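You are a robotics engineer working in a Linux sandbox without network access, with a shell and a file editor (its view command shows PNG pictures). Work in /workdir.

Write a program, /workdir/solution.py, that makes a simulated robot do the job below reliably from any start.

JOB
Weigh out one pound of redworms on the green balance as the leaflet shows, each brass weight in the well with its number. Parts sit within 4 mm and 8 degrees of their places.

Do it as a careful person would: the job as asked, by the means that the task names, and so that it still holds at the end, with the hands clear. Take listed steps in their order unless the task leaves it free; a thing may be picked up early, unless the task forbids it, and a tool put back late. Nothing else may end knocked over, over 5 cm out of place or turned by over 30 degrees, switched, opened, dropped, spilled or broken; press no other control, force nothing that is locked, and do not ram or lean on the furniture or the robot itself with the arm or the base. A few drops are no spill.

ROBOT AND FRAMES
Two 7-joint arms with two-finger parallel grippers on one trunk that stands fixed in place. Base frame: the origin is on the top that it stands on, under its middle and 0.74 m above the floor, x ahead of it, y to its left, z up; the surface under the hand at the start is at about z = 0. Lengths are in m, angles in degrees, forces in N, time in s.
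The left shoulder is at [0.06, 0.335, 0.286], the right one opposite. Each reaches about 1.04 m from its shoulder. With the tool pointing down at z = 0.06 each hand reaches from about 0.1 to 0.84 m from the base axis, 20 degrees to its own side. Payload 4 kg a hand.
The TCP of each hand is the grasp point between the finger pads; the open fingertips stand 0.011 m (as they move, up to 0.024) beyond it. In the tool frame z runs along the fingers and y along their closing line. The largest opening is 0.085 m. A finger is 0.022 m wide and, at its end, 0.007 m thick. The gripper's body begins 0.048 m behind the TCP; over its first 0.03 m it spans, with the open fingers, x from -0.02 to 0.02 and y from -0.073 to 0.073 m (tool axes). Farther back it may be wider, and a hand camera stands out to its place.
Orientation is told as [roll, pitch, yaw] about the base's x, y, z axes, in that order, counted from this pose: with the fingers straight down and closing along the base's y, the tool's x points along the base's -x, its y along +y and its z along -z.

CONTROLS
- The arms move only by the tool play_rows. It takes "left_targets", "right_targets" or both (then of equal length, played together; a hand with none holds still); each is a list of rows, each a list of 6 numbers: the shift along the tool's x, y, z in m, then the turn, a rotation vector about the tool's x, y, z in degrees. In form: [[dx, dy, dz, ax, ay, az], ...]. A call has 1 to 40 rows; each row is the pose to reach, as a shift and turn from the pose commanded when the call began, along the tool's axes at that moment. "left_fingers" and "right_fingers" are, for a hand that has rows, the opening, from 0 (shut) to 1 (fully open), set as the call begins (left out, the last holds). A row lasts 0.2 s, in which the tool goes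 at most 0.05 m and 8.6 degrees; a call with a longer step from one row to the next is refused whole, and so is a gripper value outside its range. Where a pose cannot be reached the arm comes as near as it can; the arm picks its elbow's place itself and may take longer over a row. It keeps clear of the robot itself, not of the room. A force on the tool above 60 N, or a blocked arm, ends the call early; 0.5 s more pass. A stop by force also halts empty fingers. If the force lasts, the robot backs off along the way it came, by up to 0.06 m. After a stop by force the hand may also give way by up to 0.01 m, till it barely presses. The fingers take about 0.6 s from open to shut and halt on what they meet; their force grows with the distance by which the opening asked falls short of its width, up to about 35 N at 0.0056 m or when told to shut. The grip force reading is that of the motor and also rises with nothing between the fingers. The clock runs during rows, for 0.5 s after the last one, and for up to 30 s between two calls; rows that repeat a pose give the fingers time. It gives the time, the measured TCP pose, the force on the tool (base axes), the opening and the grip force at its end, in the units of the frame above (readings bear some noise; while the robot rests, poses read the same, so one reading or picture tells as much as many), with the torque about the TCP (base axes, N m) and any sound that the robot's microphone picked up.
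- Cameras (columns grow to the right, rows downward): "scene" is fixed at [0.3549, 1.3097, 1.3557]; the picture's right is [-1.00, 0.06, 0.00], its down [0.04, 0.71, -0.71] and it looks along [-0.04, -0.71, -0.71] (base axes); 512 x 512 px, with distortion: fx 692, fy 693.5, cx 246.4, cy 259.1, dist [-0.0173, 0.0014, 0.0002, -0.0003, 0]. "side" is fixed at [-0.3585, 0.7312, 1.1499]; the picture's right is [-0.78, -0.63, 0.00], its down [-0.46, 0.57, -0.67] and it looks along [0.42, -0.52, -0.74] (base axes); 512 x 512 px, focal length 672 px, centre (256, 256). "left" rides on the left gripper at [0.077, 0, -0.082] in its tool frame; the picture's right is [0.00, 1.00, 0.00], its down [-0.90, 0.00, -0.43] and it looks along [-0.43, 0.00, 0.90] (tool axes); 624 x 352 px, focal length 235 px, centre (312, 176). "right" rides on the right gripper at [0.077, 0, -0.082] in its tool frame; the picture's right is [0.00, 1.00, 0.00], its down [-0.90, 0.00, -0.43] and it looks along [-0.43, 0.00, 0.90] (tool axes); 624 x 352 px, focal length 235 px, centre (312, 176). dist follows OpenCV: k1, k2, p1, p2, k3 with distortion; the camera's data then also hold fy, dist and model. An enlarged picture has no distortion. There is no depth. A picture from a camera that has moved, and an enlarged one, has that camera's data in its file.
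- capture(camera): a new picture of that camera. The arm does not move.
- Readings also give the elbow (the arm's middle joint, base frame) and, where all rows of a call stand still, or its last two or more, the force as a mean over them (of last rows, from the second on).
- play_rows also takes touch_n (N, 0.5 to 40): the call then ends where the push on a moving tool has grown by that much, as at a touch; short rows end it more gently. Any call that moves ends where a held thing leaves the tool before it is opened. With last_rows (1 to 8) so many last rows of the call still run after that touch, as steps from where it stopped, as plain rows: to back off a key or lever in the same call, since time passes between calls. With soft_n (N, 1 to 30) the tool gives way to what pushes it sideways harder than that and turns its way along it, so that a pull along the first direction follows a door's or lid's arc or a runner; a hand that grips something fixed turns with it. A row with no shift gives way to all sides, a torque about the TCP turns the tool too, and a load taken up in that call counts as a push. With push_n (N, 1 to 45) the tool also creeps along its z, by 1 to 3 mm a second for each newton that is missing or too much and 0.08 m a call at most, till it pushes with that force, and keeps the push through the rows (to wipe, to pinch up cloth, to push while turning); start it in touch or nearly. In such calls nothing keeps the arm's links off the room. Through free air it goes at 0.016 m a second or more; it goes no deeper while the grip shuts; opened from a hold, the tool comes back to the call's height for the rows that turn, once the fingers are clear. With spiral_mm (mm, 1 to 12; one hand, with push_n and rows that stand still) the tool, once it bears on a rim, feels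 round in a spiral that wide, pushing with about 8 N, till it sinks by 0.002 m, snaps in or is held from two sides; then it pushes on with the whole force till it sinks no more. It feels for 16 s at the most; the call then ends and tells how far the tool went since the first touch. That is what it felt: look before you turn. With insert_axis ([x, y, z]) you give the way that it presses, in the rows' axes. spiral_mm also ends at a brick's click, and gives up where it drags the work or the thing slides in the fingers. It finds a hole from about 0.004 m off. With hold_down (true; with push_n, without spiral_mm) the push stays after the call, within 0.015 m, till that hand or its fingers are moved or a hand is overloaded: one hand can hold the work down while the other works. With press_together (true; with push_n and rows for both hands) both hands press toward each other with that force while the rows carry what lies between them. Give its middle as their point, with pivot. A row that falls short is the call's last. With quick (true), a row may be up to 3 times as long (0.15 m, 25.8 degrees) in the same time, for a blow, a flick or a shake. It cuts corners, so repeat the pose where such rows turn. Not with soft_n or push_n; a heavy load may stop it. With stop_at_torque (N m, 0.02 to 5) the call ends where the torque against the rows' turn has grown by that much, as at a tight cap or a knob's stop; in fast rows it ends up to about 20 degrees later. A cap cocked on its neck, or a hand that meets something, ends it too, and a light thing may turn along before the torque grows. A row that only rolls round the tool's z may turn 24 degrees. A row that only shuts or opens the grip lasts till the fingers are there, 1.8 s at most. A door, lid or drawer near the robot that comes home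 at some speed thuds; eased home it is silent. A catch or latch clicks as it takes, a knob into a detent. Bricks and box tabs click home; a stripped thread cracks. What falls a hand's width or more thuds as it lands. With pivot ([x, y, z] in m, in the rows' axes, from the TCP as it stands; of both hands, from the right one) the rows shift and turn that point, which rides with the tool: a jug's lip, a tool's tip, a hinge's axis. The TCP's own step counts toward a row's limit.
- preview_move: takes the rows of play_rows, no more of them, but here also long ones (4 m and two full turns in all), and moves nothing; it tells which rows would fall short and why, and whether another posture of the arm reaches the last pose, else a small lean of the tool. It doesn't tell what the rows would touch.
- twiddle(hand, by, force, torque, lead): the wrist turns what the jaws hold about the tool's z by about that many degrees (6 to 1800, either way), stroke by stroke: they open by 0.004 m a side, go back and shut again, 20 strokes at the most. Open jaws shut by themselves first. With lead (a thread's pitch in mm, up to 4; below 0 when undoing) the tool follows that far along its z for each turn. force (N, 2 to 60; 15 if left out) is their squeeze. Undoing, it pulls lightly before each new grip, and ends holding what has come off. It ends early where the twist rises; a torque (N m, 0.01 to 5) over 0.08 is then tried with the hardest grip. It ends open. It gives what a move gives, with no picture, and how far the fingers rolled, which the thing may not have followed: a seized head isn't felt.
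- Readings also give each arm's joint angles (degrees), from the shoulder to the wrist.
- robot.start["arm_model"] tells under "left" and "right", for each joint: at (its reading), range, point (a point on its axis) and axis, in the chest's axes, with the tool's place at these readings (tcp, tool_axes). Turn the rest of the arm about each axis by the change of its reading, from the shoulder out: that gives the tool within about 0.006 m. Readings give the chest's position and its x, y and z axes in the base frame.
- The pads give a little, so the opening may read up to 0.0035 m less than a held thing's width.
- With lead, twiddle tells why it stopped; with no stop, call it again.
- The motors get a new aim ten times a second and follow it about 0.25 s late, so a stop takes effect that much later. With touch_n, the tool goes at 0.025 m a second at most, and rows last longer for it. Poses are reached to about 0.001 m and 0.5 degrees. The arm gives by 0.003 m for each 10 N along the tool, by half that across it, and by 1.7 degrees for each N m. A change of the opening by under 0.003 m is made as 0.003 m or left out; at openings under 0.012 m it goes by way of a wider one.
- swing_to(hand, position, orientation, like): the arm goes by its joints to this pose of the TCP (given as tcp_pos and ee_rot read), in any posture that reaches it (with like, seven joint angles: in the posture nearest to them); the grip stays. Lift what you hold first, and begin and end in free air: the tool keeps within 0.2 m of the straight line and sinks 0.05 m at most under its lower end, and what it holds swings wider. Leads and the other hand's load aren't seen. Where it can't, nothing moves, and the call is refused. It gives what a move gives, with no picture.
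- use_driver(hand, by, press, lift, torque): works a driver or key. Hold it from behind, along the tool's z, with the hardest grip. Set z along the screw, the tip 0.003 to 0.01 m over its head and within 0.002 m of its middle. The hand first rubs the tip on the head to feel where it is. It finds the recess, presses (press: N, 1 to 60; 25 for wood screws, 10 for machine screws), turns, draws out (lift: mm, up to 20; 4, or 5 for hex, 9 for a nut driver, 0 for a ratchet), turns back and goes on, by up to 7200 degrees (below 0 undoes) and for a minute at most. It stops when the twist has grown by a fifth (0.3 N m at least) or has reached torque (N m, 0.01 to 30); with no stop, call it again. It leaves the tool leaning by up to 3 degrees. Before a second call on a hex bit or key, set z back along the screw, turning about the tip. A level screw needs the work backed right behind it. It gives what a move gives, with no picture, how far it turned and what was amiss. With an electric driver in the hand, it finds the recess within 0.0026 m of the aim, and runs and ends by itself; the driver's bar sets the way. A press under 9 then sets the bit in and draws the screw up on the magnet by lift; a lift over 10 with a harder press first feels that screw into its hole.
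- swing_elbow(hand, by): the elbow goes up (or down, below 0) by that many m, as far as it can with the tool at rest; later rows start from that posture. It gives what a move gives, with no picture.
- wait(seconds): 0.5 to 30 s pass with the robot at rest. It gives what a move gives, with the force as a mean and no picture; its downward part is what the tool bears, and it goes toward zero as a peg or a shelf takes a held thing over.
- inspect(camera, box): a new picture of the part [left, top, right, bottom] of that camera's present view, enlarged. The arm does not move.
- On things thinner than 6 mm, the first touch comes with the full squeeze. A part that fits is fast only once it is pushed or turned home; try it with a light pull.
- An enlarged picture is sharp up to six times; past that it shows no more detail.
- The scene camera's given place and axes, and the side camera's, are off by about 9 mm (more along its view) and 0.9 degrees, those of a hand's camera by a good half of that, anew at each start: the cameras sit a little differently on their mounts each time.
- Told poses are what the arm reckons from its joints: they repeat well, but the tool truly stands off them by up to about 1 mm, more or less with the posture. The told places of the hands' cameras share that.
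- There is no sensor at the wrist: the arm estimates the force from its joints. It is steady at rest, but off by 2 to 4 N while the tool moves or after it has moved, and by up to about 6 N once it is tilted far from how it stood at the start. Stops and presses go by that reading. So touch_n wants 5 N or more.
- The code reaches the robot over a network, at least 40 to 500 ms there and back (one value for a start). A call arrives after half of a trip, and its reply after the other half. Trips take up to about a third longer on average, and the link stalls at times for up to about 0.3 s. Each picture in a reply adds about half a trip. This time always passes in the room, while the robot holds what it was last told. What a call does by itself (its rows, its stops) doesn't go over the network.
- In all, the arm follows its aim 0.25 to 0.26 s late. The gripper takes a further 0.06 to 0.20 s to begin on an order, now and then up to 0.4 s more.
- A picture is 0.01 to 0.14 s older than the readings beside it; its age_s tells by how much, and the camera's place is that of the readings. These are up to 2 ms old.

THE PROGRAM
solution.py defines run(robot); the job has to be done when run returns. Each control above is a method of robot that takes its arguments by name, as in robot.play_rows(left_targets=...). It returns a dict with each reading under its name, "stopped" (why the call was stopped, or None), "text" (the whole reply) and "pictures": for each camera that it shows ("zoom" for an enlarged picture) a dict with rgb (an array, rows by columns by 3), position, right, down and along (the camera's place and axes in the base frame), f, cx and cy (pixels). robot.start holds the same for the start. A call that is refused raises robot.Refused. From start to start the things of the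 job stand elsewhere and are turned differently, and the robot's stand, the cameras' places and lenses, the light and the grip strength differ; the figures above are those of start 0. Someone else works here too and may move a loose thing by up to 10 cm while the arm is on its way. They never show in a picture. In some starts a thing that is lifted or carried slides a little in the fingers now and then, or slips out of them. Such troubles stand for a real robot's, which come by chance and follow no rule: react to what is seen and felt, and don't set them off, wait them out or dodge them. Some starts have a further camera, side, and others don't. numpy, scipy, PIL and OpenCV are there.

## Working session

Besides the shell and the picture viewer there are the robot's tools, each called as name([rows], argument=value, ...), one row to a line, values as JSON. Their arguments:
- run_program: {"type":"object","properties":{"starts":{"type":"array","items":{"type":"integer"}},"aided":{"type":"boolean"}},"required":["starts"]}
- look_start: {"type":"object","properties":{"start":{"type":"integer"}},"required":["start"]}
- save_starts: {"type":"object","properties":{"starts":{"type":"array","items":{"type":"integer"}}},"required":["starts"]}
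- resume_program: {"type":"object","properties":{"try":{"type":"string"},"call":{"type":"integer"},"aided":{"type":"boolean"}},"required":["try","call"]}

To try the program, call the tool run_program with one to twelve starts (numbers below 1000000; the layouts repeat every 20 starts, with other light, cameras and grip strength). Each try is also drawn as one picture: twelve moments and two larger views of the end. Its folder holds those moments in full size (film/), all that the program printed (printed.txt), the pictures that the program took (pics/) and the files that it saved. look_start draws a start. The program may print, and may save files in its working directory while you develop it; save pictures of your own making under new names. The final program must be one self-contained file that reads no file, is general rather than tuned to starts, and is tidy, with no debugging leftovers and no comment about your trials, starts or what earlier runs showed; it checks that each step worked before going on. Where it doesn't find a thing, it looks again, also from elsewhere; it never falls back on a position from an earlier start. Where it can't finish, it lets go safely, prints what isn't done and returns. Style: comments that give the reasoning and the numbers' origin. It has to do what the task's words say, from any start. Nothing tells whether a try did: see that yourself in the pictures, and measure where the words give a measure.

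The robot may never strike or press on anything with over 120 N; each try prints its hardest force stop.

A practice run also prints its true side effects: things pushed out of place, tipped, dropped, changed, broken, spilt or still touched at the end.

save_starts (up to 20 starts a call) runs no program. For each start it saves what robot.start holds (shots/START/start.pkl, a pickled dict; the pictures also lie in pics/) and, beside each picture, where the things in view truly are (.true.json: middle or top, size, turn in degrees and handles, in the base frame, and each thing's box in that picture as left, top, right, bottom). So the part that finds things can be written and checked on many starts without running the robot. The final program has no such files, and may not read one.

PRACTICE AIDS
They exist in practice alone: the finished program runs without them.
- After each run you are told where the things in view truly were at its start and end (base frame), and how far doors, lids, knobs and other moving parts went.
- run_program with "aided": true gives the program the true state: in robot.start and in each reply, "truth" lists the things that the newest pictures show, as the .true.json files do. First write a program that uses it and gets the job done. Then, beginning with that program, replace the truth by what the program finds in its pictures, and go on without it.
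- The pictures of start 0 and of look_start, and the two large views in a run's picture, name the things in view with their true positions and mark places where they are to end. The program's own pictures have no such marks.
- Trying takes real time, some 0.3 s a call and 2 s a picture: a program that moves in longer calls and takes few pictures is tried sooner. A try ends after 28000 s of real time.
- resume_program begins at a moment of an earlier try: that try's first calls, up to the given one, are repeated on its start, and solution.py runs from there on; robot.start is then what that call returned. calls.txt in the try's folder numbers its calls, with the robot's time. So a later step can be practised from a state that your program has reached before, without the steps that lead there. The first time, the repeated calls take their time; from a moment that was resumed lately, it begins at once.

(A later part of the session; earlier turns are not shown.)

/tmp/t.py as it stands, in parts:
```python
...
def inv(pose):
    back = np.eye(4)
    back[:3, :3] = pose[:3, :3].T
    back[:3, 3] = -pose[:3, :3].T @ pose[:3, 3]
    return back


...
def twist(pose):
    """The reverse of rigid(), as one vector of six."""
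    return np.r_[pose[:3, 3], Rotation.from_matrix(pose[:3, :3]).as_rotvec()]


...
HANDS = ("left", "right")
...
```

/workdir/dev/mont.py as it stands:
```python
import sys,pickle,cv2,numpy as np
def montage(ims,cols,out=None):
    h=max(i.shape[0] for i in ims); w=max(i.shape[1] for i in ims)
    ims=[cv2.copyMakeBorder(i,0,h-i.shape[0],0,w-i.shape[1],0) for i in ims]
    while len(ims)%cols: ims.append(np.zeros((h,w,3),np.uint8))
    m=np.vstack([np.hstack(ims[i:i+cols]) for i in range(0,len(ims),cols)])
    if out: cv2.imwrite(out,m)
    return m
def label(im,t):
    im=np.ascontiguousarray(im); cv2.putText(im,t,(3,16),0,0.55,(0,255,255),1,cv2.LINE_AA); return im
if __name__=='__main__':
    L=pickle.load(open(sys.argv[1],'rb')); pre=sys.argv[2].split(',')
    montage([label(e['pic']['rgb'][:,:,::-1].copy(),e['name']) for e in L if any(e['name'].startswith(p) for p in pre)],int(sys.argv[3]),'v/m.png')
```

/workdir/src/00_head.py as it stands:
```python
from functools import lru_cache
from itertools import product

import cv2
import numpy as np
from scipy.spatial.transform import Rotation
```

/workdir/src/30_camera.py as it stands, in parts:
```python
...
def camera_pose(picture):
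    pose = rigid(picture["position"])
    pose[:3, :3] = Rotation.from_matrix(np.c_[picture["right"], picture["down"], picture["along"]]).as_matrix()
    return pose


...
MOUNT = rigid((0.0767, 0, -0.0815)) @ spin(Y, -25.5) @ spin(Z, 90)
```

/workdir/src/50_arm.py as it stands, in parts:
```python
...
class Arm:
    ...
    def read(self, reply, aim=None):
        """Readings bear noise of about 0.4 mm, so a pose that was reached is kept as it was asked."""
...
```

run_program(starts=[3,4,6,10,11,12,16,17,9,18], aided=true)

```text
start 3: the program ran to its end; ended at 322 s after 91 calls; force stops 0; side effects: none; picture: runs/006_start3/film.png
truly, at the start (base frame, m): green counter balance middle [0.314, -0.102, 0.069], turned 37.0 degrees; black weight plate middle [0.441, 0.297, 0.04], turned -95.0 degrees; white cup holder middle [0.518, -0.437, 0.04], turned 34.0 degrees; eight ounce weight middle [0.105, 0.121, 0.022], turned 63.0 degrees; four ounce weight middle [0.245, 0.365, 0.027], turned 117.0 degrees; two ounce weight middle [0.182, 0.25, 0.01], turned 44.0 degrees; two ounce weight middle [0.393, 0.157, 0.024], turned -56.0 degrees; redworm portion middle [0.507, 0.014, 0.032], turned 63.0 degrees; redworm portion middle [0.178, -0.299, 0.037], turned 45.0 degrees; redworm portion middle [0.171, -0.452, 0.032], turned -7.0 degrees; redworm portion middle [0.31, -0.395, 0.041], turned 44.0 degrees; portions board middle [0.367, -0.413, 0.012], turned -92.0 degrees; leaflet middle [0.681, -0.068, 0.133], turned -89.0 degrees; right pan carrier middle [0.382, -0.051, 0.072], turned to 0.0 degrees (shut -5.0, open 5.0); left pan carrier middle [0.246, -0.153, 0.072], turned to 0.0 degrees (shut -5.0, open 5.0); balance beam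 middle [0.314, -0.102, 0.046], turned to -0.0 degrees (shut -2.0, open 2.0)
truly, at the end (base frame, m): green counter balance middle [0.314, -0.102, 0.069], turned 37.0 degrees; black weight plate middle [0.441, 0.297, 0.04], turned -95.0 degrees; white cup holder middle [0.518, -0.437, 0.04], turned 34.0 degrees; eight ounce weight middle [0.105, 0.121, 0.022], turned 63.0 degrees; four ounce weight middle [0.245, 0.365, 0.027], turned 117.0 degrees; two ounce weight middle [0.182, 0.25, 0.01], turned 44.0 degrees; two ounce weight middle [0.393, 0.157, 0.024], turned -56.0 degrees; redworm portion middle [0.507, 0.014, 0.032], turned 63.0 degrees; redworm portion middle [0.178, -0.299, 0.037], turned 45.0 degrees; redworm portion middle [0.171, -0.452, 0.032], turned -7.0 degrees; redworm portion middle [0.31, -0.395, 0.041], turned 44.0 degrees; left pan carrier middle [0.246, -0.153, 0.072], turned to 0.0 degrees (shut -5.0, open 5.0); portions board middle [0.367, -0.413, 0.012], turned -92.0 degrees; balance beam middle [0.314, -0.102, 0.046], turned to -0.0 degrees (shut -2.0, open 2.0); right pan carrier middle [0.382, -0.051, 0.072], turned to 0.0 degrees (shut -5.0, open 5.0)
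truly, parts that move: right pan carrier turns from -5 (shut) to 5 (open) degrees: 0 at the start, 0 to 0 on the way, 0 at the end; left pan carrier turns from -5 (shut) to 5 (open) degrees: 0 at the start, 0 to 0 on the way, 0 at the end; balance beam turns from -2 (shut) to 2 (open) degrees: -0 at the start, -0 to -0 on the way, -0 at the end

start 4: the program ran to its end; ended at 310 s after 91 calls; force stops 0; side effects: none; picture: runs/006_start4/film.png
truly, at the start (base frame, m): green counter balance middle [0.339, 0.215, 0.069], turned -167.0 degrees; black weight plate middle [0.377, 0.635, 0.039], turned -19.0 degrees; white cup holder middle [0.398, -0.279, 0.04], turned -77.0 degrees; eight ounce weight middle [0.26, 0.503, 0.031], turned 127.0 degrees; four ounce weight middle [0.252, 0.35, 0.027], turned 152.0 degrees; two ounce weight middle [0.223, 0.663, 0.01], turned 22.0 degrees; two ounce weight middle [0.423, 0.487, 0.024], turned -29.0 degrees; redworm portion middle [0.447, 0.056, 0.032], turned 160.0 degrees; redworm portion middle [0.122, 0.034, 0.026], turned -111.0 degrees; redworm portion middle [0.241, -0.13, 0.041], turned 15.0 degrees; redworm portion middle [0.143, -0.228, 0.036], turned 143.0 degrees; portions board middle [0.338, -0.146, 0.012], turned -89.0 degrees; right pan carrier middle [0.256, 0.195, 0.072], turned to 0.0 degrees (shut -5.0, open 5.0); weights board middle [0.34, 0.485, 0.012], turned -90.0 degrees; left pan carrier middle [0.422, 0.235, 0.072], turned to 0.0 degrees (shut -5.0, open 5.0); balance beam middle [0.339, 0.215, 0.046], turned to -0.0 degrees (shut -2.0, open 2.0)
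truly, at the end (base frame, m): green counter balance middle [0.339, 0.215, 0.069], turned -167.0 degrees; black weight plate middle [0.377, 0.635, 0.039], turned -19.0 degrees; white cup holder middle [0.398, -0.279, 0.04], turned -77.0 degrees; eight ounce weight middle [0.26, 0.503, 0.031], turned 127.0 degrees; four ounce weight middle [0.252, 0.35, 0.027], turned 152.0 degrees; two ounce weight middle [0.223, 0.663, 0.01], turned 22.0 degrees; two ounce weight middle [0.423, 0.487, 0.024], turned -29.0 degrees; redworm portion middle [0.447, 0.056, 0.032], turned 160.0 degrees; redworm portion middle [0.122, 0.034, 0.026], turned -111.0 degrees; redworm portion middle [0.241, -0.13, 0.041], turned 15.0 degrees; redworm portion middle [0.143, -0.228, 0.036], turned 143.0 degrees; weights board middle [0.34, 0.485, 0.012], turned -90.0 degrees; portions board middle [0.338, -0.146, 0.012], turned -89.0 degrees; left pan carrier middle [0.422, 0.235, 0.072], turned to 0.0 degrees (shut -5.0, open 5.0); right pan carrier middle [0.256, 0.195, 0.072], turned to 0.0 degrees (shut -5.0, open 5.0); balance beam middle [0.339, 0.215, 0.046], turned to -0.0 degrees (shut -2.0, open 2.0)
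truly, parts that move: right pan carrier turns from -5 (shut) to 5 (open) degrees: 0 at the start, 0 to 0 on the way, 0 at the end; left pan carrier turns from -5 (shut) to 5 (open) degrees: 0 at the start, 0 to 0 on the way, 0 at the end; balance beam turns from -2 (shut) to 2 (open) degrees: -0 at the start, -0 to -0 on the way, -0 at the end

start 6: the program ran to its end; ended at 339 s after 96 calls; force stops 0; side effects: none; picture: runs/006_start6/film.png
truly, at the start (base frame, m): green counter balance middle [0.368, 0.053, 0.069], turned -23.0 degrees; black weight plate middle [0.363, 0.491, 0.038], turned 171.0 degrees; white cup holder middle [0.503, -0.287, 0.04], turned 85.0 degrees; eight ounce weight middle [0.259, 0.214, 0.031], turned 77.0 degrees; four ounce weight middle [0.226, 0.271, 0.027], turned -75.0 degrees; two ounce weight middle [0.158, 0.191, 0.015], turned -16.0 degrees; two ounce weight middle [0.473, 0.407, 0.024], turned 93.0 degrees; redworm portion middle [0.402, -0.159, 0.041], turned -85.0 degrees; redworm portion middle [0.158, -0.198, 0.032], turned 77.0 degrees; redworm portion middle [0.264, -0.323, 0.041], turned -64.0 degrees; redworm portion middle [0.276, -0.495, 0.026], turned 177.0 degrees; right pan carrier middle [0.446, 0.02, 0.072], turned to 0.0 degrees (shut -5.0, open 5.0); left pan carrier middle [0.29, 0.086, 0.072], turned to 0.0 degrees (shut -5.0, open 5.0); balance beam middle [0.368, 0.053, 0.046], turned to -0.0 degrees (shut -2.0, open 2.0); weights board middle [0.39, 0.335, 0.012], turned -90.0 degrees; portions board middle [0.39, -0.295, 0.012], turned -90.0 degrees
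truly, at the end (base frame, m): green counter balance middle [0.368, 0.053, 0.069], turned -23.0 degrees; black weight plate middle [0.363, 0.491, 0.038], turned 171.0 degrees; white cup holder middle [0.503, -0.287, 0.04], turned 85.0 degrees; eight ounce weight middle [0.259, 0.214, 0.031], turned 77.0 degrees; four ounce weight middle [0.226, 0.271, 0.027], turned -75.0 degrees; two ounce weight middle [0.158, 0.191, 0.015], turned -16.0 degrees; two ounce weight middle [0.473, 0.407, 0.024], turned 93.0 degrees; redworm portion middle [0.402, -0.159, 0.041], turned -85.0 degrees; redworm portion middle [0.158, -0.198, 0.032], turned 77.0 degrees; redworm portion middle [0.264, -0.323, 0.041], turned -64.0 degrees; redworm portion middle [0.276, -0.495, 0.026], turned 177.0 degrees; portions board middle [0.39, -0.295, 0.012], turned -90.0 degrees; weights board middle [0.39, 0.335, 0.012], turned -90.0 degrees
truly, parts that move: right pan carrier turns from -5 (shut) to 5 (open) degrees: 0 at the start, 0 to 0 on the way, 0 at the end; left pan carrier turns from -5 (shut) to 5 (open) degrees: 0 at the start, 0 to 0 on the way, 0 at the end; balance beam turns from -2 (shut) to 2 (open) degrees: -0 at the start, -0 to -0 on the way, -0 at the end

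start 10: the program ran to its end; ended at 331 s after 96 calls; force stops 0; side effects: none; picture: runs/006_start10/film.png
truly, at the start (base frame, m): green counter balance middle [0.338, 0.046, 0.069], turned 42.0 degrees; black weight plate middle [0.366, 0.306, 0.04], turned 105.0 degrees; white cup holder middle [0.477, -0.325, 0.041], turned 105.0 degrees; eight ounce weight middle [0.272, 0.515, 0.031], turned 150.0 degrees; four ounce weight middle [0.192, 0.496, 0.027], turned 147.0 degrees; two ounce weight middle [0.162, 0.33, 0.024], turned -59.0 degrees; two ounce weight middle [0.533, 0.433, 0.01], turned -85.0 degrees; redworm portion middle [0.31, -0.142, 0.041], turned 59.0 degrees; redworm portion middle [0.155, -0.376, 0.038], turned -7.0 degrees; redworm portion middle [0.116, -0.241, 0.026], turned -94.0 degrees; redworm portion middle [0.262, -0.37, 0.041], turned -54.0 degrees; right pan carrier middle [0.401, 0.102, 0.072], turned to 0.0 degrees (shut -5.0, open 5.0); balance beam middle [0.338, 0.046, 0.046], turned to -0.0 degrees (shut -2.0, open 2.0); leaflet middle [0.627, 0.083, 0.133], turned -90.0 degrees; portions board middle [0.34, -0.245, 0.012], turned -90.0 degrees; left pan carrier middle [0.275, -0.011, 0.072], turned to 0.0 degrees (shut -5.0, open 5.0)
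truly, at the end (base frame, m): green counter balance middle [0.338, 0.046, 0.069], turned 42.0 degrees; black weight plate middle [0.366, 0.306, 0.04], turned 105.0 degrees; white cup holder middle [0.477, -0.325, 0.041], turned 105.0 degrees; eight ounce weight middle [0.272, 0.515, 0.031], turned 150.0 degrees; four ounce weight middle [0.192, 0.496, 0.027], turned 147.0 degrees; two ounce weight middle [0.162, 0.33, 0.024], turned -59.0 degrees; two ounce weight middle [0.533, 0.433, 0.01], turned -85.0 degrees; redworm portion middle [0.31, -0.142, 0.041], turned 59.0 degrees; redworm portion middle [0.155, -0.376, 0.038], turned -7.0 degrees; redworm portion middle [0.116, -0.241, 0.026], turned -94.0 degrees; redworm portion middle [0.262, -0.37, 0.041], turned -54.0 degrees; portions board middle [0.34, -0.245, 0.012], turned -90.0 degrees; weights board middle [0.329, 0.395, 0.012], turned -93.0 degrees; left pan carrier middle [0.275, -0.011, 0.072], turned to 0.0 degrees (shut -5.0, open 5.0)
truly, parts that move: right pan carrier turns from -5 (shut) to 5 (open) degrees: 0 at the start, 0 to 0 on the way, 0 at the end; balance beam turns from -2 (shut) to 2 (open) degrees: -0 at the start, -0 to -0 on the way, -0 at the end; left pan carrier turns from -5 (shut) to 5 (open) degrees: 0 at the start, 0 to 0 on the way, 0 at the end

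start 11: the program ran to its end; ended at 329 s after 94 calls; force stops 0; side effects: none; picture: runs/006_start11/film.png
truly, at the start (base frame, m): green counter balance middle [0.384, 0.062, 0.069], turned -176.0 degrees; black weight plate middle [0.414, 0.456, 0.04], turned -27.0 degrees; white cup holder middle [0.493, -0.36, 0.04], turned -178.0 degrees; eight ounce weight middle [0.316, 0.294, 0.031], turned 43.0 degrees; four ounce weight middle [0.22, 0.315, 0.027], turned -9.0 degrees; two ounce weight middle [0.288, 0.474, 0.024], turned 136.0 degrees; two ounce weight middle [0.48, 0.319, 0.024], turned -77.0 degrees; redworm portion middle [0.408, -0.099, 0.026], turned 152.0 degrees; redworm portion middle [0.329, -0.278, 0.041], turned 90.0 degrees; redworm portion middle [0.236, -0.309, 0.041], turned 77.0 degrees; redworm portion middle [0.139, -0.202, 0.032], turned -153.0 degrees; left pan carrier middle [0.469, 0.068, 0.072], turned to 0.0 degrees (shut -5.0, open 5.0); balance beam middle [0.384, 0.062, 0.046], turned to -0.0 degrees (shut -2.0, open 2.0); right pan carrier middle [0.299, 0.056, 0.072], turned to 0.0 degrees (shut -5.0, open 5.0); portions board middle [0.39, -0.295, 0.012], turned -90.0 degrees; leaflet middle [0.68, 0.02, 0.133], turned -90.0 degrees
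truly, at the end (base frame, m): green counter balance middle [0.384, 0.062, 0.069], turned -176.0 degrees; black weight plate middle [0.414, 0.456, 0.04], turned -27.0 degrees; white cup holder middle [0.493, -0.36, 0.04], turned -178.0 degrees; eight ounce weight middle [0.316, 0.294, 0.031], turned 43.0 degrees; four ounce weight middle [0.22, 0.315, 0.027], turned -9.0 degrees; two ounce weight middle [0.288, 0.474, 0.024], turned 136.0 degrees; two ounce weight middle [0.48, 0.319, 0.024], turned -77.0 degrees; redworm portion middle [0.408, -0.099, 0.026], turned 152.0 degrees; redworm portion middle [0.329, -0.278, 0.041], turned 90.0 degrees; redworm portion middle [0.236, -0.309, 0.041], turned 77.0 degrees; redworm portion middle [0.139, -0.202, 0.032], turned -153.0 degrees; portions board middle [0.39, -0.295, 0.012], turned -90.0 degrees; weights board middle [0.381, 0.355, 0.012], turned -85.0 degrees
truly, parts that move: left pan carrier turns from -5 (shut) to 5 (open) degrees: 0 at the start, 0 to 0 on the way, 0 at the end; balance beam turns from -2 (shut) to 2 (open) degrees: -0 at the start, -0 to -0 on the way, -0 at the end; right pan carrier turns from -5 (shut) to 5 (open) degrees: 0 at the start, 0 to 0 on the way, 0 at the end

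start 12: the program ran to its end; ended at 343 s after 91 calls; force stops 0; side effects: none; picture: runs/006_start12/film.png
truly, at the start (base frame, m): green counter balance middle [0.356, 0.051, 0.069], turned -141.0 degrees; black weight plate middle [0.453, 0.419, 0.04], turned 81.0 degrees; white cup holder middle [0.404, -0.445, 0.04], turned -68.0 degrees; eight ounce weight middle [0.238, 0.428, 0.031], turned 41.0 degrees; four ounce weight middle [0.186, 0.367, 0.014], turned 88.0 degrees; two ounce weight middle [0.3, 0.438, 0.024], turned 55.0 degrees; two ounce weight middle [0.487, 0.316, 0.024], turned 27.0 degrees; redworm portion middle [0.516, -0.191, 0.037], turned -118.0 degrees; redworm portion middle [0.18, -0.302, 0.037], turned -115.0 degrees; redworm portion middle [0.282, -0.253, 0.041], turned 96.0 degrees; redworm portion middle [0.227, -0.425, 0.041], turned -143.0 degrees; left pan carrier middle [0.422, 0.105, 0.072], turned to 0.0 degrees (shut -5.0, open 5.0); balance beam middle [0.356, 0.051, 0.046], turned to -0.0 degrees (shut -2.0, open 2.0); right pan carrier middle [0.29, -0.003, 0.072], turned to 0.0 degrees (shut -5.0, open 5.0); portions board middle [0.369, -0.324, 0.012], turned -101.0 degrees; leaflet middle [0.679, -0.013, 0.133], turned -89.0 degrees
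truly, at the end (base frame, m): green counter balance middle [0.356, 0.051, 0.069], turned -141.0 degrees; black weight plate middle [0.453, 0.419, 0.04], turned 81.0 degrees; white cup holder middle [0.404, -0.445, 0.04], turned -68.0 degrees; eight ounce weight middle [0.238, 0.428, 0.031], turned 41.0 degrees; four ounce weight middle [0.186, 0.367, 0.014], turned 88.0 degrees; two ounce weight middle [0.3, 0.438, 0.024], turned 55.0 degrees; two ounce weight middle [0.487, 0.316, 0.024], turned 27.0 degrees; redworm portion middle [0.516, -0.191, 0.037], turned -118.0 degrees; redworm portion middle [0.18, -0.302, 0.037], turned -115.0 degrees; redworm portion middle [0.282, -0.253, 0.041], turned 96.0 degrees; redworm portion middle [0.227, -0.425, 0.041], turned -143.0 degrees; portions board middle [0.369, -0.324, 0.012], turned -101.0 degrees; weights board middle [0.39, 0.335, 0.012], turned -90.0 degrees; right pan carrier middle [0.29, -0.003, 0.072], turned to 0.0 degrees (shut -5.0, open 5.0)
truly, parts that move: left pan carrier turns from -5 (shut) to 5 (open) degrees: 0 at the start, 0 to 0 on the way, 0 at the end; balance beam turns from -2 (shut) to 2 (open) degrees: -0 at the start, -0 to -0 on the way, -0 at the end; right pan carrier turns from -5 (shut) to 5 (open) degrees: 0 at the start, 0 to 0 on the way, 0 at the end

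start 16: the program ran to its end; ended at 306 s after 87 calls; force stops 0; side effects: none; picture: runs/006_start16/film.png
truly, at the start (base frame, m): green counter balance middle [0.307, 0.127, 0.069], turned 28.0 degrees; black weight plate middle [0.359, 0.463, 0.04], turned 73.0 degrees; white cup holder middle [0.547, -0.22, 0.04], turned 139.0 degrees; eight ounce weight middle [0.235, 0.492, 0.031], turned -65.0 degrees; four ounce weight middle [0.17, 0.286, 0.018], turned 87.0 degrees; two ounce weight middle [0.201, 0.288, 0.01], turned 46.0 degrees; two ounce weight middle [0.482, 0.567, 0.024], turned 157.0 degrees; redworm portion middle [0.357, -0.077, 0.041], turned -73.0 degrees; redworm portion middle [0.124, -0.053, 0.032], turned 11.0 degrees; redworm portion middle [0.17, -0.21, 0.026], turned 116.0 degrees; redworm portion middle [0.293, -0.324, 0.041], turned -85.0 degrees; portions board middle [0.39, -0.195, 0.012], turned -90.0 degrees; right pan carrier middle [0.382, 0.166, 0.072], turned to 0.0 degrees (shut -5.0, open 5.0); balance beam middle [0.307, 0.127, 0.046], turned to -0.0 degrees (shut -2.0, open 2.0); left pan carrier middle [0.232, 0.088, 0.072], turned to 0.0 degrees (shut -5.0, open 5.0); leaflet middle [0.682, 0.114, 0.133], turned -90.0 degrees
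truly, at the end (base frame, m): green counter balance middle [0.307, 0.127, 0.069], turned 28.0 degrees; black weight plate middle [0.359, 0.463, 0.04], turned 73.0 degrees; white cup holder middle [0.547, -0.22, 0.04], turned 139.0 degrees; eight ounce weight middle [0.235, 0.492, 0.031], turned -65.0 degrees; four ounce weight middle [0.17, 0.286, 0.018], turned 87.0 degrees; two ounce weight middle [0.201, 0.288, 0.01], turned 46.0 degrees; two ounce weight middle [0.482, 0.567, 0.024], turned 157.0 degrees; redworm portion middle [0.357, -0.077, 0.041], turned -73.0 degrees; redworm portion middle [0.124, -0.053, 0.032], turned 11.0 degrees; redworm portion middle [0.17, -0.21, 0.026], turned 116.0 degrees; redworm portion middle [0.293, -0.324, 0.041], turned -85.0 degrees; portions board middle [0.39, -0.195, 0.012], turned -90.0 degrees; weights board middle [0.395, 0.428, 0.012], turned -89.0 degrees
truly, parts that move: right pan carrier turns from -5 (shut) to 5 (open) degrees: 0 at the start, 0 to 0 on the way, 0 at the end; balance beam turns from -2 (shut) to 2 (open) degrees: -0 at the start, -0 to -0 on the way, -0 at the end; left pan carrier turns from -5 (shut) to 5 (open) degrees: 0 at the start, 0 to 0 on the way, 0 at the end

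start 17: the program ran to its end; ended at 325 s after 88 calls; force stops 0; side effects: none; picture: runs/006_start17/film.png
truly, at the start (base frame, m): green counter balance middle [0.349, 0.162, 0.069], turned 21.0 degrees; black weight plate middle [0.435, 0.453, 0.04], turned 164.0 degrees; white cup holder middle [0.51, -0.19, 0.04], turned -81.0 degrees; eight ounce weight middle [0.306, 0.406, 0.031], turned -118.0 degrees; four ounce weight middle [0.187, 0.344, 0.014], turned 95.0 degrees; two ounce weight middle [0.219, 0.549, 0.024], turned -45.0 degrees; two ounce weight middle [0.346, 0.342, 0.024], turned 16.0 degrees; redworm portion middle [0.487, 0.012, 0.032], turned -97.0 degrees; redworm portion middle [0.314, -0.321, 0.041], turned -98.0 degrees; redworm portion middle [0.298, -0.164, 0.041], turned 101.0 degrees; redworm portion middle [0.117, -0.141, 0.032], turned -45.0 degrees; right pan carrier middle [0.428, 0.193, 0.072], turned to 0.0 degrees (shut -5.0, open 5.0); balance beam middle [0.349, 0.162, 0.046], turned to -0.0 degrees (shut -2.0, open 2.0); left pan carrier middle [0.27, 0.131, 0.072], turned to 0.0 degrees (shut -5.0, open 5.0); portions board middle [0.39, -0.195, 0.012], turned -90.0 degrees; leaflet middle [0.68, 0.12, 0.133], turned -90.0 degrees
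truly, at the end (base frame, m): green counter balance middle [0.349, 0.162, 0.069], turned 21.0 degrees; black weight plate middle [0.435, 0.453, 0.04], turned 164.0 degrees; white cup holder middle [0.51, -0.19, 0.04], turned -81.0 degrees; eight ounce weight middle [0.306, 0.406, 0.031], turned -118.0 degrees; four ounce weight middle [0.187, 0.344, 0.014], turned 95.0 degrees; two ounce weight middle [0.219, 0.549, 0.024], turned -45.0 degrees; two ounce weight middle [0.346, 0.342, 0.024], turned 16.0 degrees; redworm portion middle [0.487, 0.012, 0.032], turned -97.0 degrees; redworm portion middle [0.314, -0.321, 0.041], turned -98.0 degrees; redworm portion middle [0.298, -0.164, 0.041], turned 101.0 degrees; redworm portion middle [0.117, -0.141, 0.032], turned -45.0 degrees; weights board middle [0.39, 0.436, 0.012], turned -88.0 degrees; portions board middle [0.39, -0.195, 0.012], turned -90.0 degrees
truly, parts that move: right pan carrier turns from -5 (shut) to 5 (open) degrees: 0 at the start, 0 to 0 on the way, 0 at the end; balance beam turns from -2 (shut) to 2 (open) degrees: -0 at the start, -0 to -0 on the way, -0 at the end; left pan carrier turns from -5 (shut) to 5 (open) degrees: 0 at the start, 0 to 0 on the way, 0 at the end

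start 9: the program ran to its end; ended at 311 s after 96 calls; force stops 0; side effects: none; picture: runs/006_start9/film.png
truly, at the start (base frame, m): green counter balance middle [0.272, -0.041, 0.069], turned -136.0 degrees; black weight plate middle [0.405, 0.428, 0.039], turned -82.0 degrees; white cup holder middle [0.455, -0.433, 0.041], turned 64.0 degrees; eight ounce weight middle [0.271, 0.219, 0.031], turned 68.0 degrees; four ounce weight middle [0.206, 0.435, 0.027], turned 115.0 degrees; two ounce weight middle [0.178, 0.336, 0.024], turned -74.0 degrees; two ounce weight middle [0.381, 0.267, 0.024], turned 107.0 degrees; redworm portion middle [0.466, -0.123, 0.032], turned 143.0 degrees; redworm portion middle [0.157, -0.353, 0.037], turned 132.0 degrees; redworm portion middle [0.18, -0.236, 0.041], turned -44.0 degrees; redworm portion middle [0.257, -0.378, 0.041], turned -91.0 degrees; leaflet middle [0.63, -0.03, 0.133], turned -90.0 degrees; portions board middle [0.344, -0.346, 0.012], turned -90.0 degrees; left pan carrier middle [0.334, 0.018, 0.072], turned to 0.0 degrees (shut -5.0, open 5.0); right pan carrier middle [0.21, -0.1, 0.072], turned to 0.0 degrees (shut -5.0, open 5.0); balance beam middle [0.272, -0.041, 0.046], turned to -0.0 degrees (shut -2.0, open 2.0)
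truly, at the end (base frame, m): green counter balance middle [0.272, -0.041, 0.069], turned -136.0 degrees; black weight plate middle [0.405, 0.428, 0.039], turned -82.0 degrees; white cup holder middle [0.455, -0.433, 0.041], turned 64.0 degrees; eight ounce weight middle [0.271, 0.219, 0.031], turned 68.0 degrees; four ounce weight middle [0.206, 0.435, 0.027], turned 115.0 degrees; two ounce weight middle [0.178, 0.336, 0.024], turned -74.0 degrees; two ounce weight middle [0.381, 0.267, 0.024], turned 107.0 degrees; redworm portion middle [0.466, -0.123, 0.032], turned 143.0 degrees; redworm portion middle [0.157, -0.353, 0.037], turned 132.0 degrees; redworm portion middle [0.18, -0.236, 0.041], turned -44.0 degrees; redworm portion middle [0.257, -0.378, 0.041], turned -91.0 degrees; portions board middle [0.344, -0.346, 0.012], turned -90.0 degrees; right pan carrier middle [0.21, -0.1, 0.072], turned to 0.0 degrees (shut -5.0, open 5.0); weights board middle [0.33, 0.287, 0.012], turned -96.0 degrees; balance beam middle [0.272, -0.041, 0.046], turned to -0.0 degrees (shut -2.0, open 2.0); left pan carrier middle [0.334, 0.018, 0.072], turned to 0.0 degrees (shut -5.0, open 5.0)
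truly, parts that move: left pan carrier turns from -5 (shut) to 5 (open) degrees: 0 at the start, 0 to 0 on the way, 0 at the end; right pan carrier turns from -5 (shut) to 5 (open) degrees: 0 at the start, 0 to 0 on the way, 0 at the end; balance beam turns from -2 (shut) to 2 (open) degrees: -0 at the start, -0 to -0 on the way, -0 at the end

start 18: the program ran to its end; ended at 338 s after 102 calls; force stops 0; side effects: none; picture: runs/006_start18/film.png
truly, at the start (base frame, m): green counter balance middle [0.253, -0.037, 0.069], turned -30.0 degrees; black weight plate middle [0.414, 0.424, 0.04], turned -13.0 degrees; white cup holder middle [0.473, -0.415, 0.041], turned 78.0 degrees; eight ounce weight middle [0.047, 0.182, 0.022], turned 105.0 degrees; four ounce weight middle [0.233, 0.37, 0.027], turned -173.0 degrees; two ounce weight middle [0.29, 0.217, 0.024], turned 145.0 degrees; two ounce weight middle [0.416, 0.228, 0.024], turned 156.0 degrees; redworm portion middle [0.465, -0.09, 0.032], turned -69.0 degrees; redworm portion middle [0.153, -0.3, 0.037], turned -68.0 degrees; redworm portion middle [0.254, -0.213, 0.041], turned -163.0 degrees; redworm portion middle [0.226, -0.481, 0.041], turned -122.0 degrees; right pan carrier middle [0.327, -0.08, 0.072], turned to 0.0 degrees (shut -5.0, open 5.0); portions board middle [0.34, -0.345, 0.012], turned -90.0 degrees; balance beam middle [0.253, -0.037, 0.046], turned to -0.0 degrees (shut -2.0, open 2.0); left pan carrier middle [0.179, 0.006, 0.072], turned to 0.0 degrees (shut -5.0, open 5.0); leaflet middle [0.63, -0.03, 0.133], turned -90.0 degrees
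truly, at the end (base frame, m): green counter balance middle [0.253, -0.037, 0.069], turned -30.0 degrees; black weight plate middle [0.414, 0.424, 0.04], turned -13.0 degrees; white cup holder middle [0.473, -0.415, 0.041], turned 78.0 degrees; eight ounce weight middle [0.047, 0.182, 0.022], turned 105.0 degrees; four ounce weight middle [0.233, 0.37, 0.027], turned -173.0 degrees; two ounce weight middle [0.29, 0.217, 0.024], turned 145.0 degrees; two ounce weight middle [0.416, 0.228, 0.024], turned 156.0 degrees; redworm portion middle [0.465, -0.09, 0.032], turned -69.0 degrees; redworm portion middle [0.153, -0.3, 0.037], turned -68.0 degrees; redworm portion middle [0.254, -0.213, 0.041], turned -163.0 degrees; redworm portion middle [0.226, -0.481, 0.041], turned -122.0 degrees; portions board middle [0.34, -0.345, 0.012], turned -90.0 degrees; right pan carrier middle [0.327, -0.08, 0.072], turned to 0.0 degrees (shut -5.0, open 5.0); weights board middle [0.34, 0.285, 0.012], turned -90.0 degrees; balance beam middle [0.253, -0.037, 0.046], turned to -0.0 degrees (shut -2.0, open 2.0)
truly, parts that move: right pan carrier turns from -5 (shut) to 5 (open) degrees: 0 at the start, 0 to 0 on the way, 0 at the end; balance beam turns from -2 (shut) to 2 (open) degrees: -0 at the start, -0 to -0 on the way, -0 at the end; left pan carrier turns from -5 (shut) to 5 (open) degrees: 0 at the start, 0 to 0 on the way, 0 at the end
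```

```bash
cd /workdir && cat > dev/data.py <<'E'
import pickle,glob,re,sys,numpy as np,cv2
sys.path.insert(0,'/workdir/dev')
from mont import *
RUNS={int(re.search(r'start(\d+)',p).group(1)):p for p in sorted(glob.glob('/workdir/runs/00[56]_start*/log.pkl'))}
def load(s): return pickle.load(open(RUNS[s],'rb'))
def source():
    ns={}
    exec(compile(''.join(open(f).read() for f in sorted(glob.glob('/workdir/src/[0-9]*.py'))),'/tmp/all.py','exec'),ns)
    open('/tmp/all.py','w').write(''.join(open(f).read() for f in sorted(glob.glob('/workdir/src/[0-9]*.py'))))
    return ns
E
python3 - <<'E'
import sys; sys.path.insert(0,'/workdir/dev')
from data import *
ims=[]
for s in RUNS:
    L=load(s)['log']
    for h,n in (('left','survey2'),('right','survey2')):
        e=[e for e in L if e['hand']==h and e['name']==n][0]
        ims.append(label(cv2.resize(e['pic']['rgb'][:,:,::-1],None,fx=.75,fy=.75,interpolation=cv2.INTER_AREA),f'{s} {h}'))
montage(ims,4,'/workdir/v/a.png')
E
```

```text
(no output)
```

View /workdir/v/a.png

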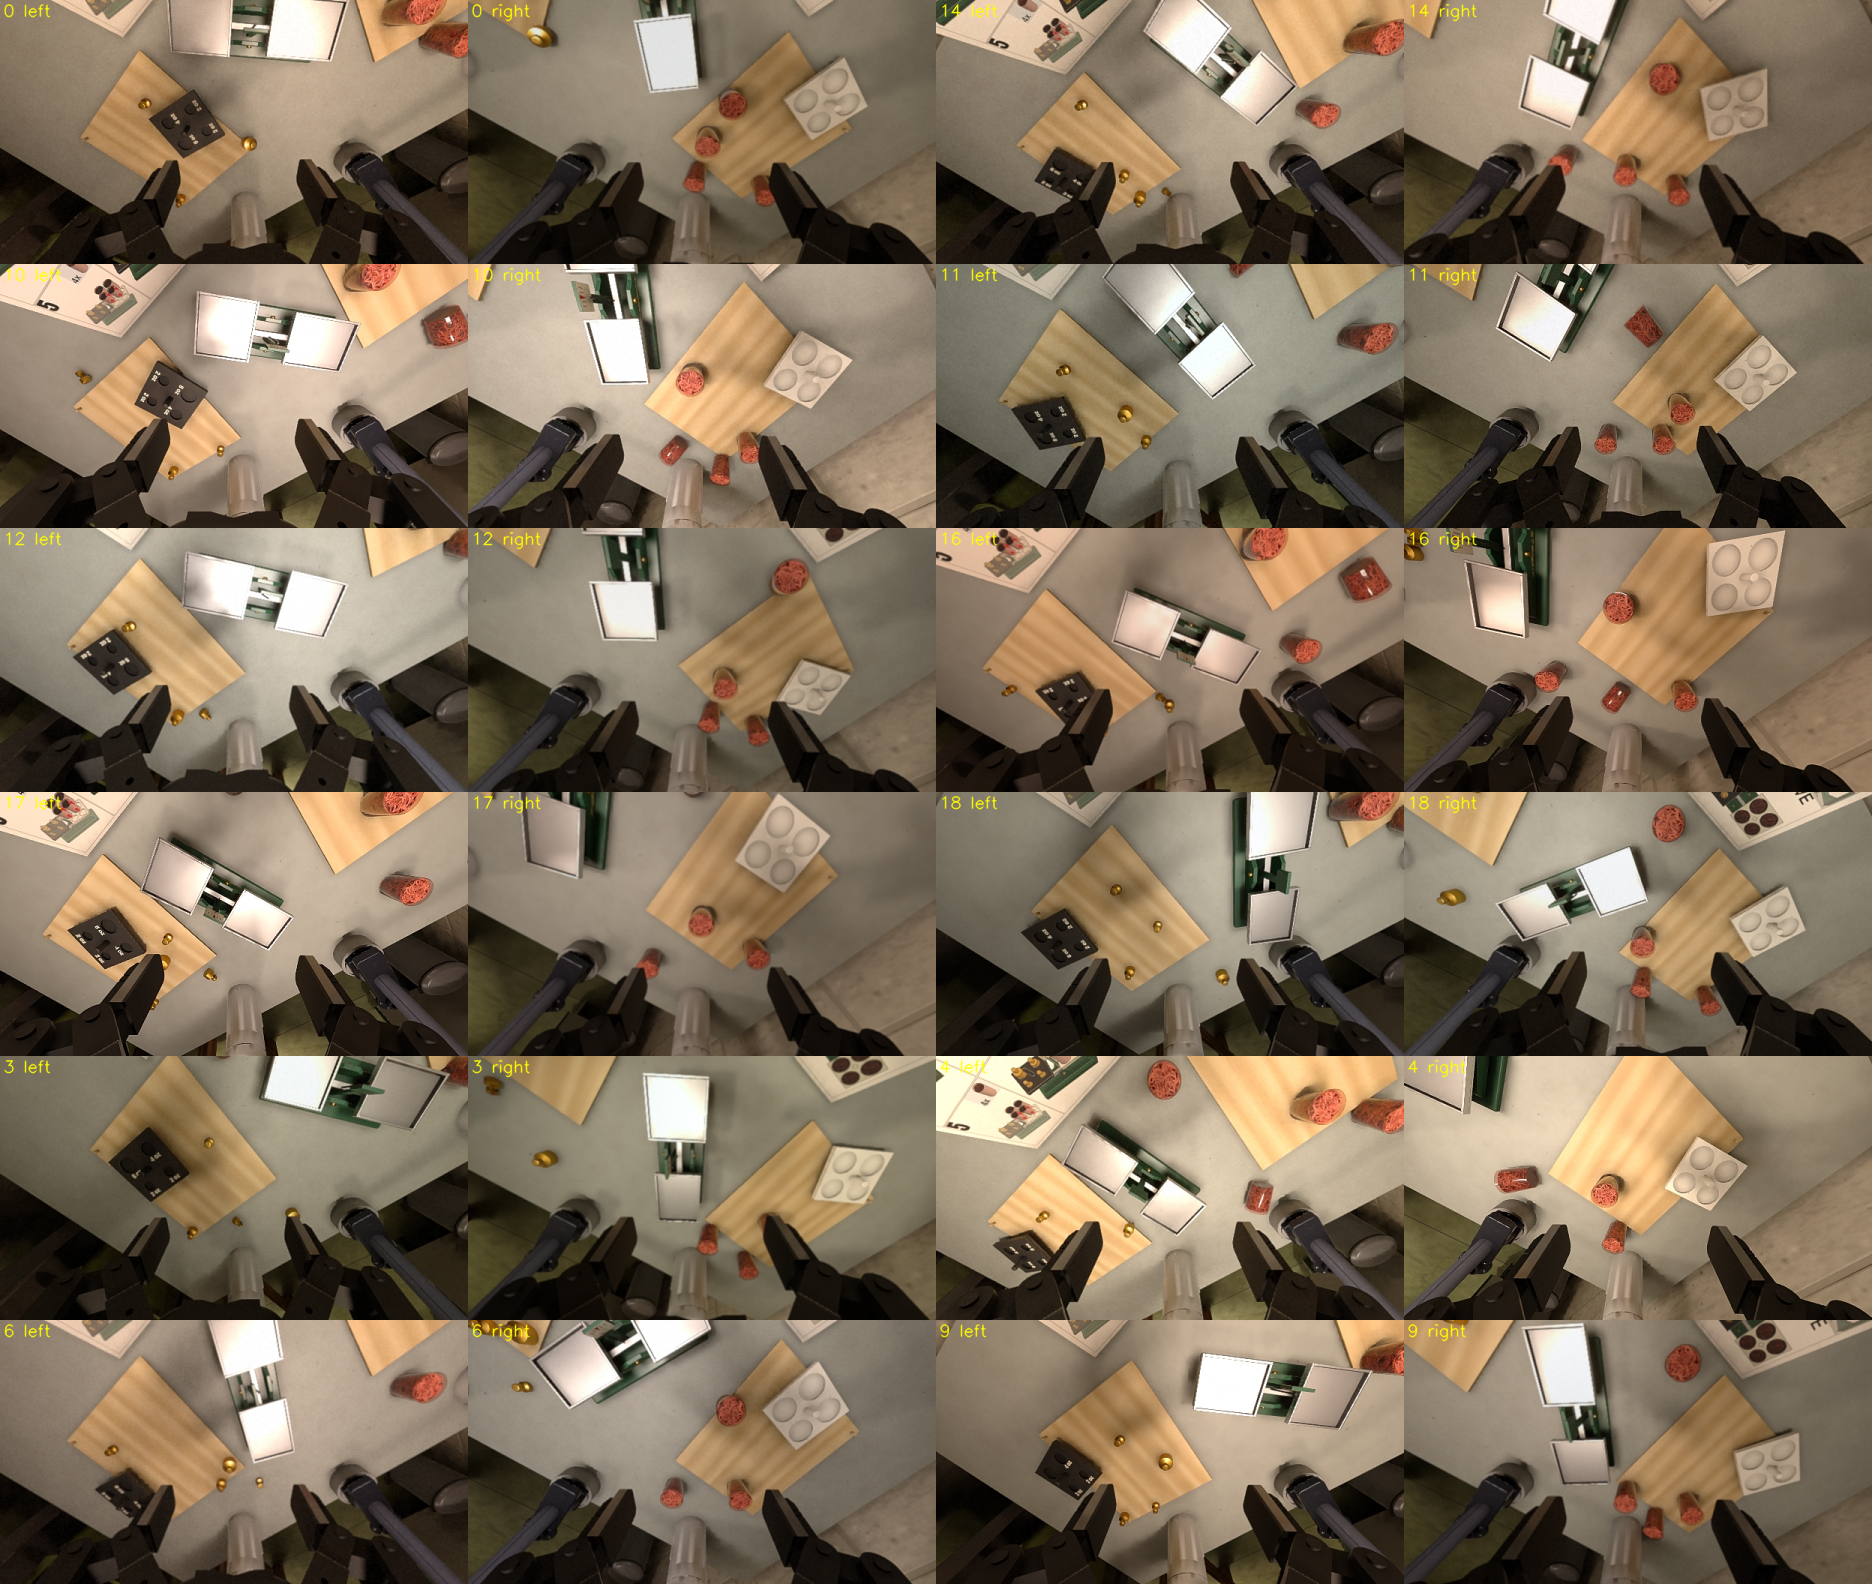

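```bash
cd /workdir && cat > /tmp/t1.py <<'E'
import sys; sys.path.insert(0,'/workdir/dev')
from data import *
globals().update(source())
np.set_printoptions(precision=2,suppress=True,linewidth=200)
for s in RUNS:
    L=load(s)['log']
    for h in HANDS:
        d=np.array([twist(inv(e['T']@MOUNT)@camera_pose(e['pic'])) for e in L if e['hand']==h])
        d=np.c_[d[:,:3]*1e3,np.degrees(d[:,3:])]
        # table chroma per survey picture
        ch=[]
        for e in L:
            if e['hand']!=h or not e['name'].startswith('survey'): continue
            a=np.log(cv2.blur(e['pic']['rgb'].astype(np.float32),(5,5))+2)[::3,::3].reshape(-1,3)
            u,v=a[:,0]-a[:,1],a[:,2]-a[:,1]
            ok=(a[:,1]>np.log(70))&(a[:,1]<np.log(215))&(u-v<0.45)
            H,xe,ye=np.histogram2d(u[ok],v[ok],60,[[-.3,.3],[-.4,.2]]); H=cv2.GaussianBlur(H,(0,0),1)
            i,j=np.unravel_index(H.argmax(),H.shape); ch.append((xe[i],ye[j]))
        if s in (0,14,10,3,18,17): print(s,h[0],'mean',d.mean(0),'sd',d.std(0),'wb',np.array(ch).T.ravel())
E
python3 /tmp/t1.py
```

```text
0 l mean [-0.09 -0.39  0.05  0.07  0.04 -0.07] sd [0.44 0.48 0.35 0.14 0.12 0.13] wb [ 0.12  0.12  0.12  0.12  0.12 -0.17 -0.18 -0.18 -0.17 -0.18]
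0 r mean [-0.23  0.11 -0.14  0.08  0.04 -0.07] sd [0.65 0.68 0.51 0.13 0.14 0.12] wb [ 0.08  0.08  0.08  0.08 -0.16 -0.16 -0.17 -0.16]
14 l mean [ 0.17 -0.23  2.67  0.01 -0.02 -0.03] sd [0.58 0.52 0.29 0.11 0.15 0.15] wb [ 0.09  0.09  0.09  0.09  0.09 -0.15 -0.15 -0.16 -0.15 -0.16]
14 r mean [ 0.22 -0.3  -0.45  0.04 -0.   -0.04] sd [0.69 0.71 0.41 0.13 0.11 0.14] wb [ 0.12  0.11  0.12  0.12 -0.18 -0.17 -0.17 -0.17]
10 l mean [-0.03 -2.37  0.2   0.03  0.02  0.  ] sd [0.56 0.47 0.34 0.11 0.13 0.11] wb [ 0.12  0.11  0.11  0.11  0.11 -0.15 -0.13 -0.13 -0.13 -0.13]
10 r mean [ 0.12 -0.26 -0.26 -0.03 -0.01  0.04] sd [0.62 0.6  0.46 0.13 0.11 0.12] wb [ 0.08  0.08  0.08  0.08 -0.13 -0.12 -0.12 -0.12]
17 l mean [ 0.03 -0.28  0.21  0.03  0.05 -0.04] sd [0.45 0.44 0.36 0.14 0.16 0.13] wb [ 0.1   0.1   0.1   0.1   0.1  -0.15 -0.14 -0.14 -0.14 -0.15]
17 r mean [-0.02 -0.11 -0.27  0.03 -0.02  0.  ] sd [0.68 0.53 0.4  0.13 0.17 0.12] wb [ 0.08  0.08  0.08  0.08 -0.13 -0.13 -0.13 -0.13]
18 l mean [-0.24 -0.53  0.05  0.04 -0.03  0.04] sd [0.52 0.26 0.28 0.15 0.13 0.15] wb [ 0.05  0.05  0.05  0.05  0.05 -0.13 -0.13 -0.13 -0.13 -0.13]
18 r mean [ 0.05 -0.04 -0.25  0.07 -0.06  0.14] sd [0.65 0.43 0.37 0.09 0.15 0.17] wb [ 0.06  0.05  0.05  0.05 -0.16 -0.13 -0.13 -0.13]
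3 l mean [-0.17 -0.35  0.18  0.04 -0.05  0.05] sd [0.47 0.5  0.36 0.12 0.09 0.16] wb [ 0.05  0.05  0.05  0.05  0.05 -0.17 -0.17 -0.17 -0.17 -0.18]
3 r mean [ 0.02  0.22 -0.02  0.1  -0.07  0.03] sd [0.75 0.62 0.25 0.14 0.15 0.13] wb [ 0.04  0.05  0.05  0.04 -0.17 -0.18 -0.18 -0.18]
```

```bash
cd /workdir && sed -n '/^def offsets/,/^def [a-z]*(/p' dev/fit0.py | head -40; python3 - <<'E'
import sys; sys.path.insert(0,'/workdir/dev')
from data import *
D=load(14)
for t in D['known']: print({k:v for k,v in t.items() if k not in('box',)})
E
```

```text
def offsets(img,uv,n,sig):
    L=int(2.5*sig+2); s=np.arange(-L-1,L+2); t=np.c_[-n[:,1],n[:,0]]
    pr=0
    for k in(-1.5,0,1.5):
        m=(uv+k*t)[:,None]+s[None,:,None]*n[:,None]
        pr=pr+cv2.remap(img,m[...,0].astype('f4'),m[...,1].astype('f4'),cv2.INTER_LINEAR,borderMode=cv2.BORDER_REPLICATE)/3
    g=np.linalg.norm(pr[:,2:]-pr[:,:-2],axis=2)/2; lv=pr[:,1:-1].mean(2)+30
    a,b,c=g[:,:-2],g[:,1:-1],g[:,2:]; pk=(b>=a)&(b>c); d=s[2:-2]+np.clip(.5*(a-c)/np.minimum(a-2*b+c,-1e-6),-.5,.5)
    st=b/lv[:,1:-1]; st=st**2/(st**2+.05**2)
    sc=pk*st*np.exp(-.5*(d/sig)**2); i=sc.argmax(1); r=np.arange(len(i))
    return d[r,i],sc[r,i]
def bundle(groups,dims,free,sigs=(8,6,4,3,2,2,1.5,1.5,1.2,1.2),cal=None,fixcal=False,out='v/m.png',cols=3,arm=0.0005):
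{'name': 'green counter balance', 'centre': [0.344, 0.01, 0.069], 'size': [0.27, 0.104, 0.138], 'yaw': -167.0, 'tilt': 0, 'foot_top_z': [0.0, 0.138]}
{'name': 'black weight plate', 'centre': [0.362, 0.494, 0.04], 'size': [0.128, 0.128, 0.062], 'yaw': -170.0, 'tilt': 0, 'foot_top_z': [0.009, 0.071]}
{'name': 'white cup holder', 'centre': [0.465, -0.313, 0.041], 'size': [0.128, 0.128, 0.062], 'yaw': -32.0, 'tilt': 1, 'foot_top_z': [0.009, 0.073]}
{'name': 'eight ounce weight', 'centre': [0.175, 0.396, 0.031], 'size': [0.035, 0.035, 0.043], 'yaw': 48.0, 'tilt': 0, 'foot_top_z': [0.009, 0.052]}
{'name': 'four ounce weight', 'centre': [0.262, 0.373, 0.027], 'size': [0.028, 0.028, 0.036], 'yaw': 88.0, 'tilt': 0, 'foot_top_z': [0.009, 0.045]}
{'name': 'two ounce weight', 'centre': [0.131, 0.328, 0.01], 'size': [0.022, 0.022, 0.03], 'yaw': -43.0, 'tilt': 100, 'foot_top_z': [-0.005, 0.025]}
{'name': 'two ounce weight', 'centre': [0.465, 0.301, 0.024], 'size': [0.022, 0.022, 0.03], 'yaw': -89.0, 'tilt': 0, 'foot_top_z': [0.009, 0.039]}
{'name': 'redworm portion', 'centre': [0.41, -0.146, 0.041], 'size': [0.056, 0.056, 0.064], 'yaw': 123.0, 'tilt': 0, 'foot_top_z': [0.009, 0.073]}
{'name': 'redworm portion', 'centre': [0.115, -0.098, 0.032], 'size': [0.056, 0.056, 0.064], 'yaw': -85.0, 'tilt': 0, 'foot_top_z': [0.0, 0.064]}
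{'name': 'redworm portion', 'centre': [0.193, -0.228, 0.041], 'size': [0.056, 0.056, 0.064], 'yaw': -95.0, 'tilt': 0, 'foot_top_z': [0.009, 0.073]}
{'name': 'redworm portion', 'centre': [0.228, -0.371, 0.041], 'size': [0.056, 0.056, 0.064], 'yaw': 129.0, 'tilt': 0, 'foot_top_z': [0.009, 0.073]}
{'name': 'leaflet', 'centre': [0.63, 0.07, 0.133], 'size': [0.42, 0.193, 0.265], 'yaw': -90.0, 'tilt': 0, 'foot_top_z': [0.0, 0.265]}
{'name': 'weights board', 'centre': [0.34, 0.385, 0.012], 'size': [0.285, 0.34, 0.023], 'yaw': -90.0, 'tilt': 0, 'foot_top_z': [0.0, 0.023]}
{'name': 'portions board', 'centre': [0.34, -0.245, 0.012], 'size': [0.285, 0.34, 0.023], 'yaw': -90.0, 'tilt': 0, 'foot_top_z': [0.0, 0.023]}
```

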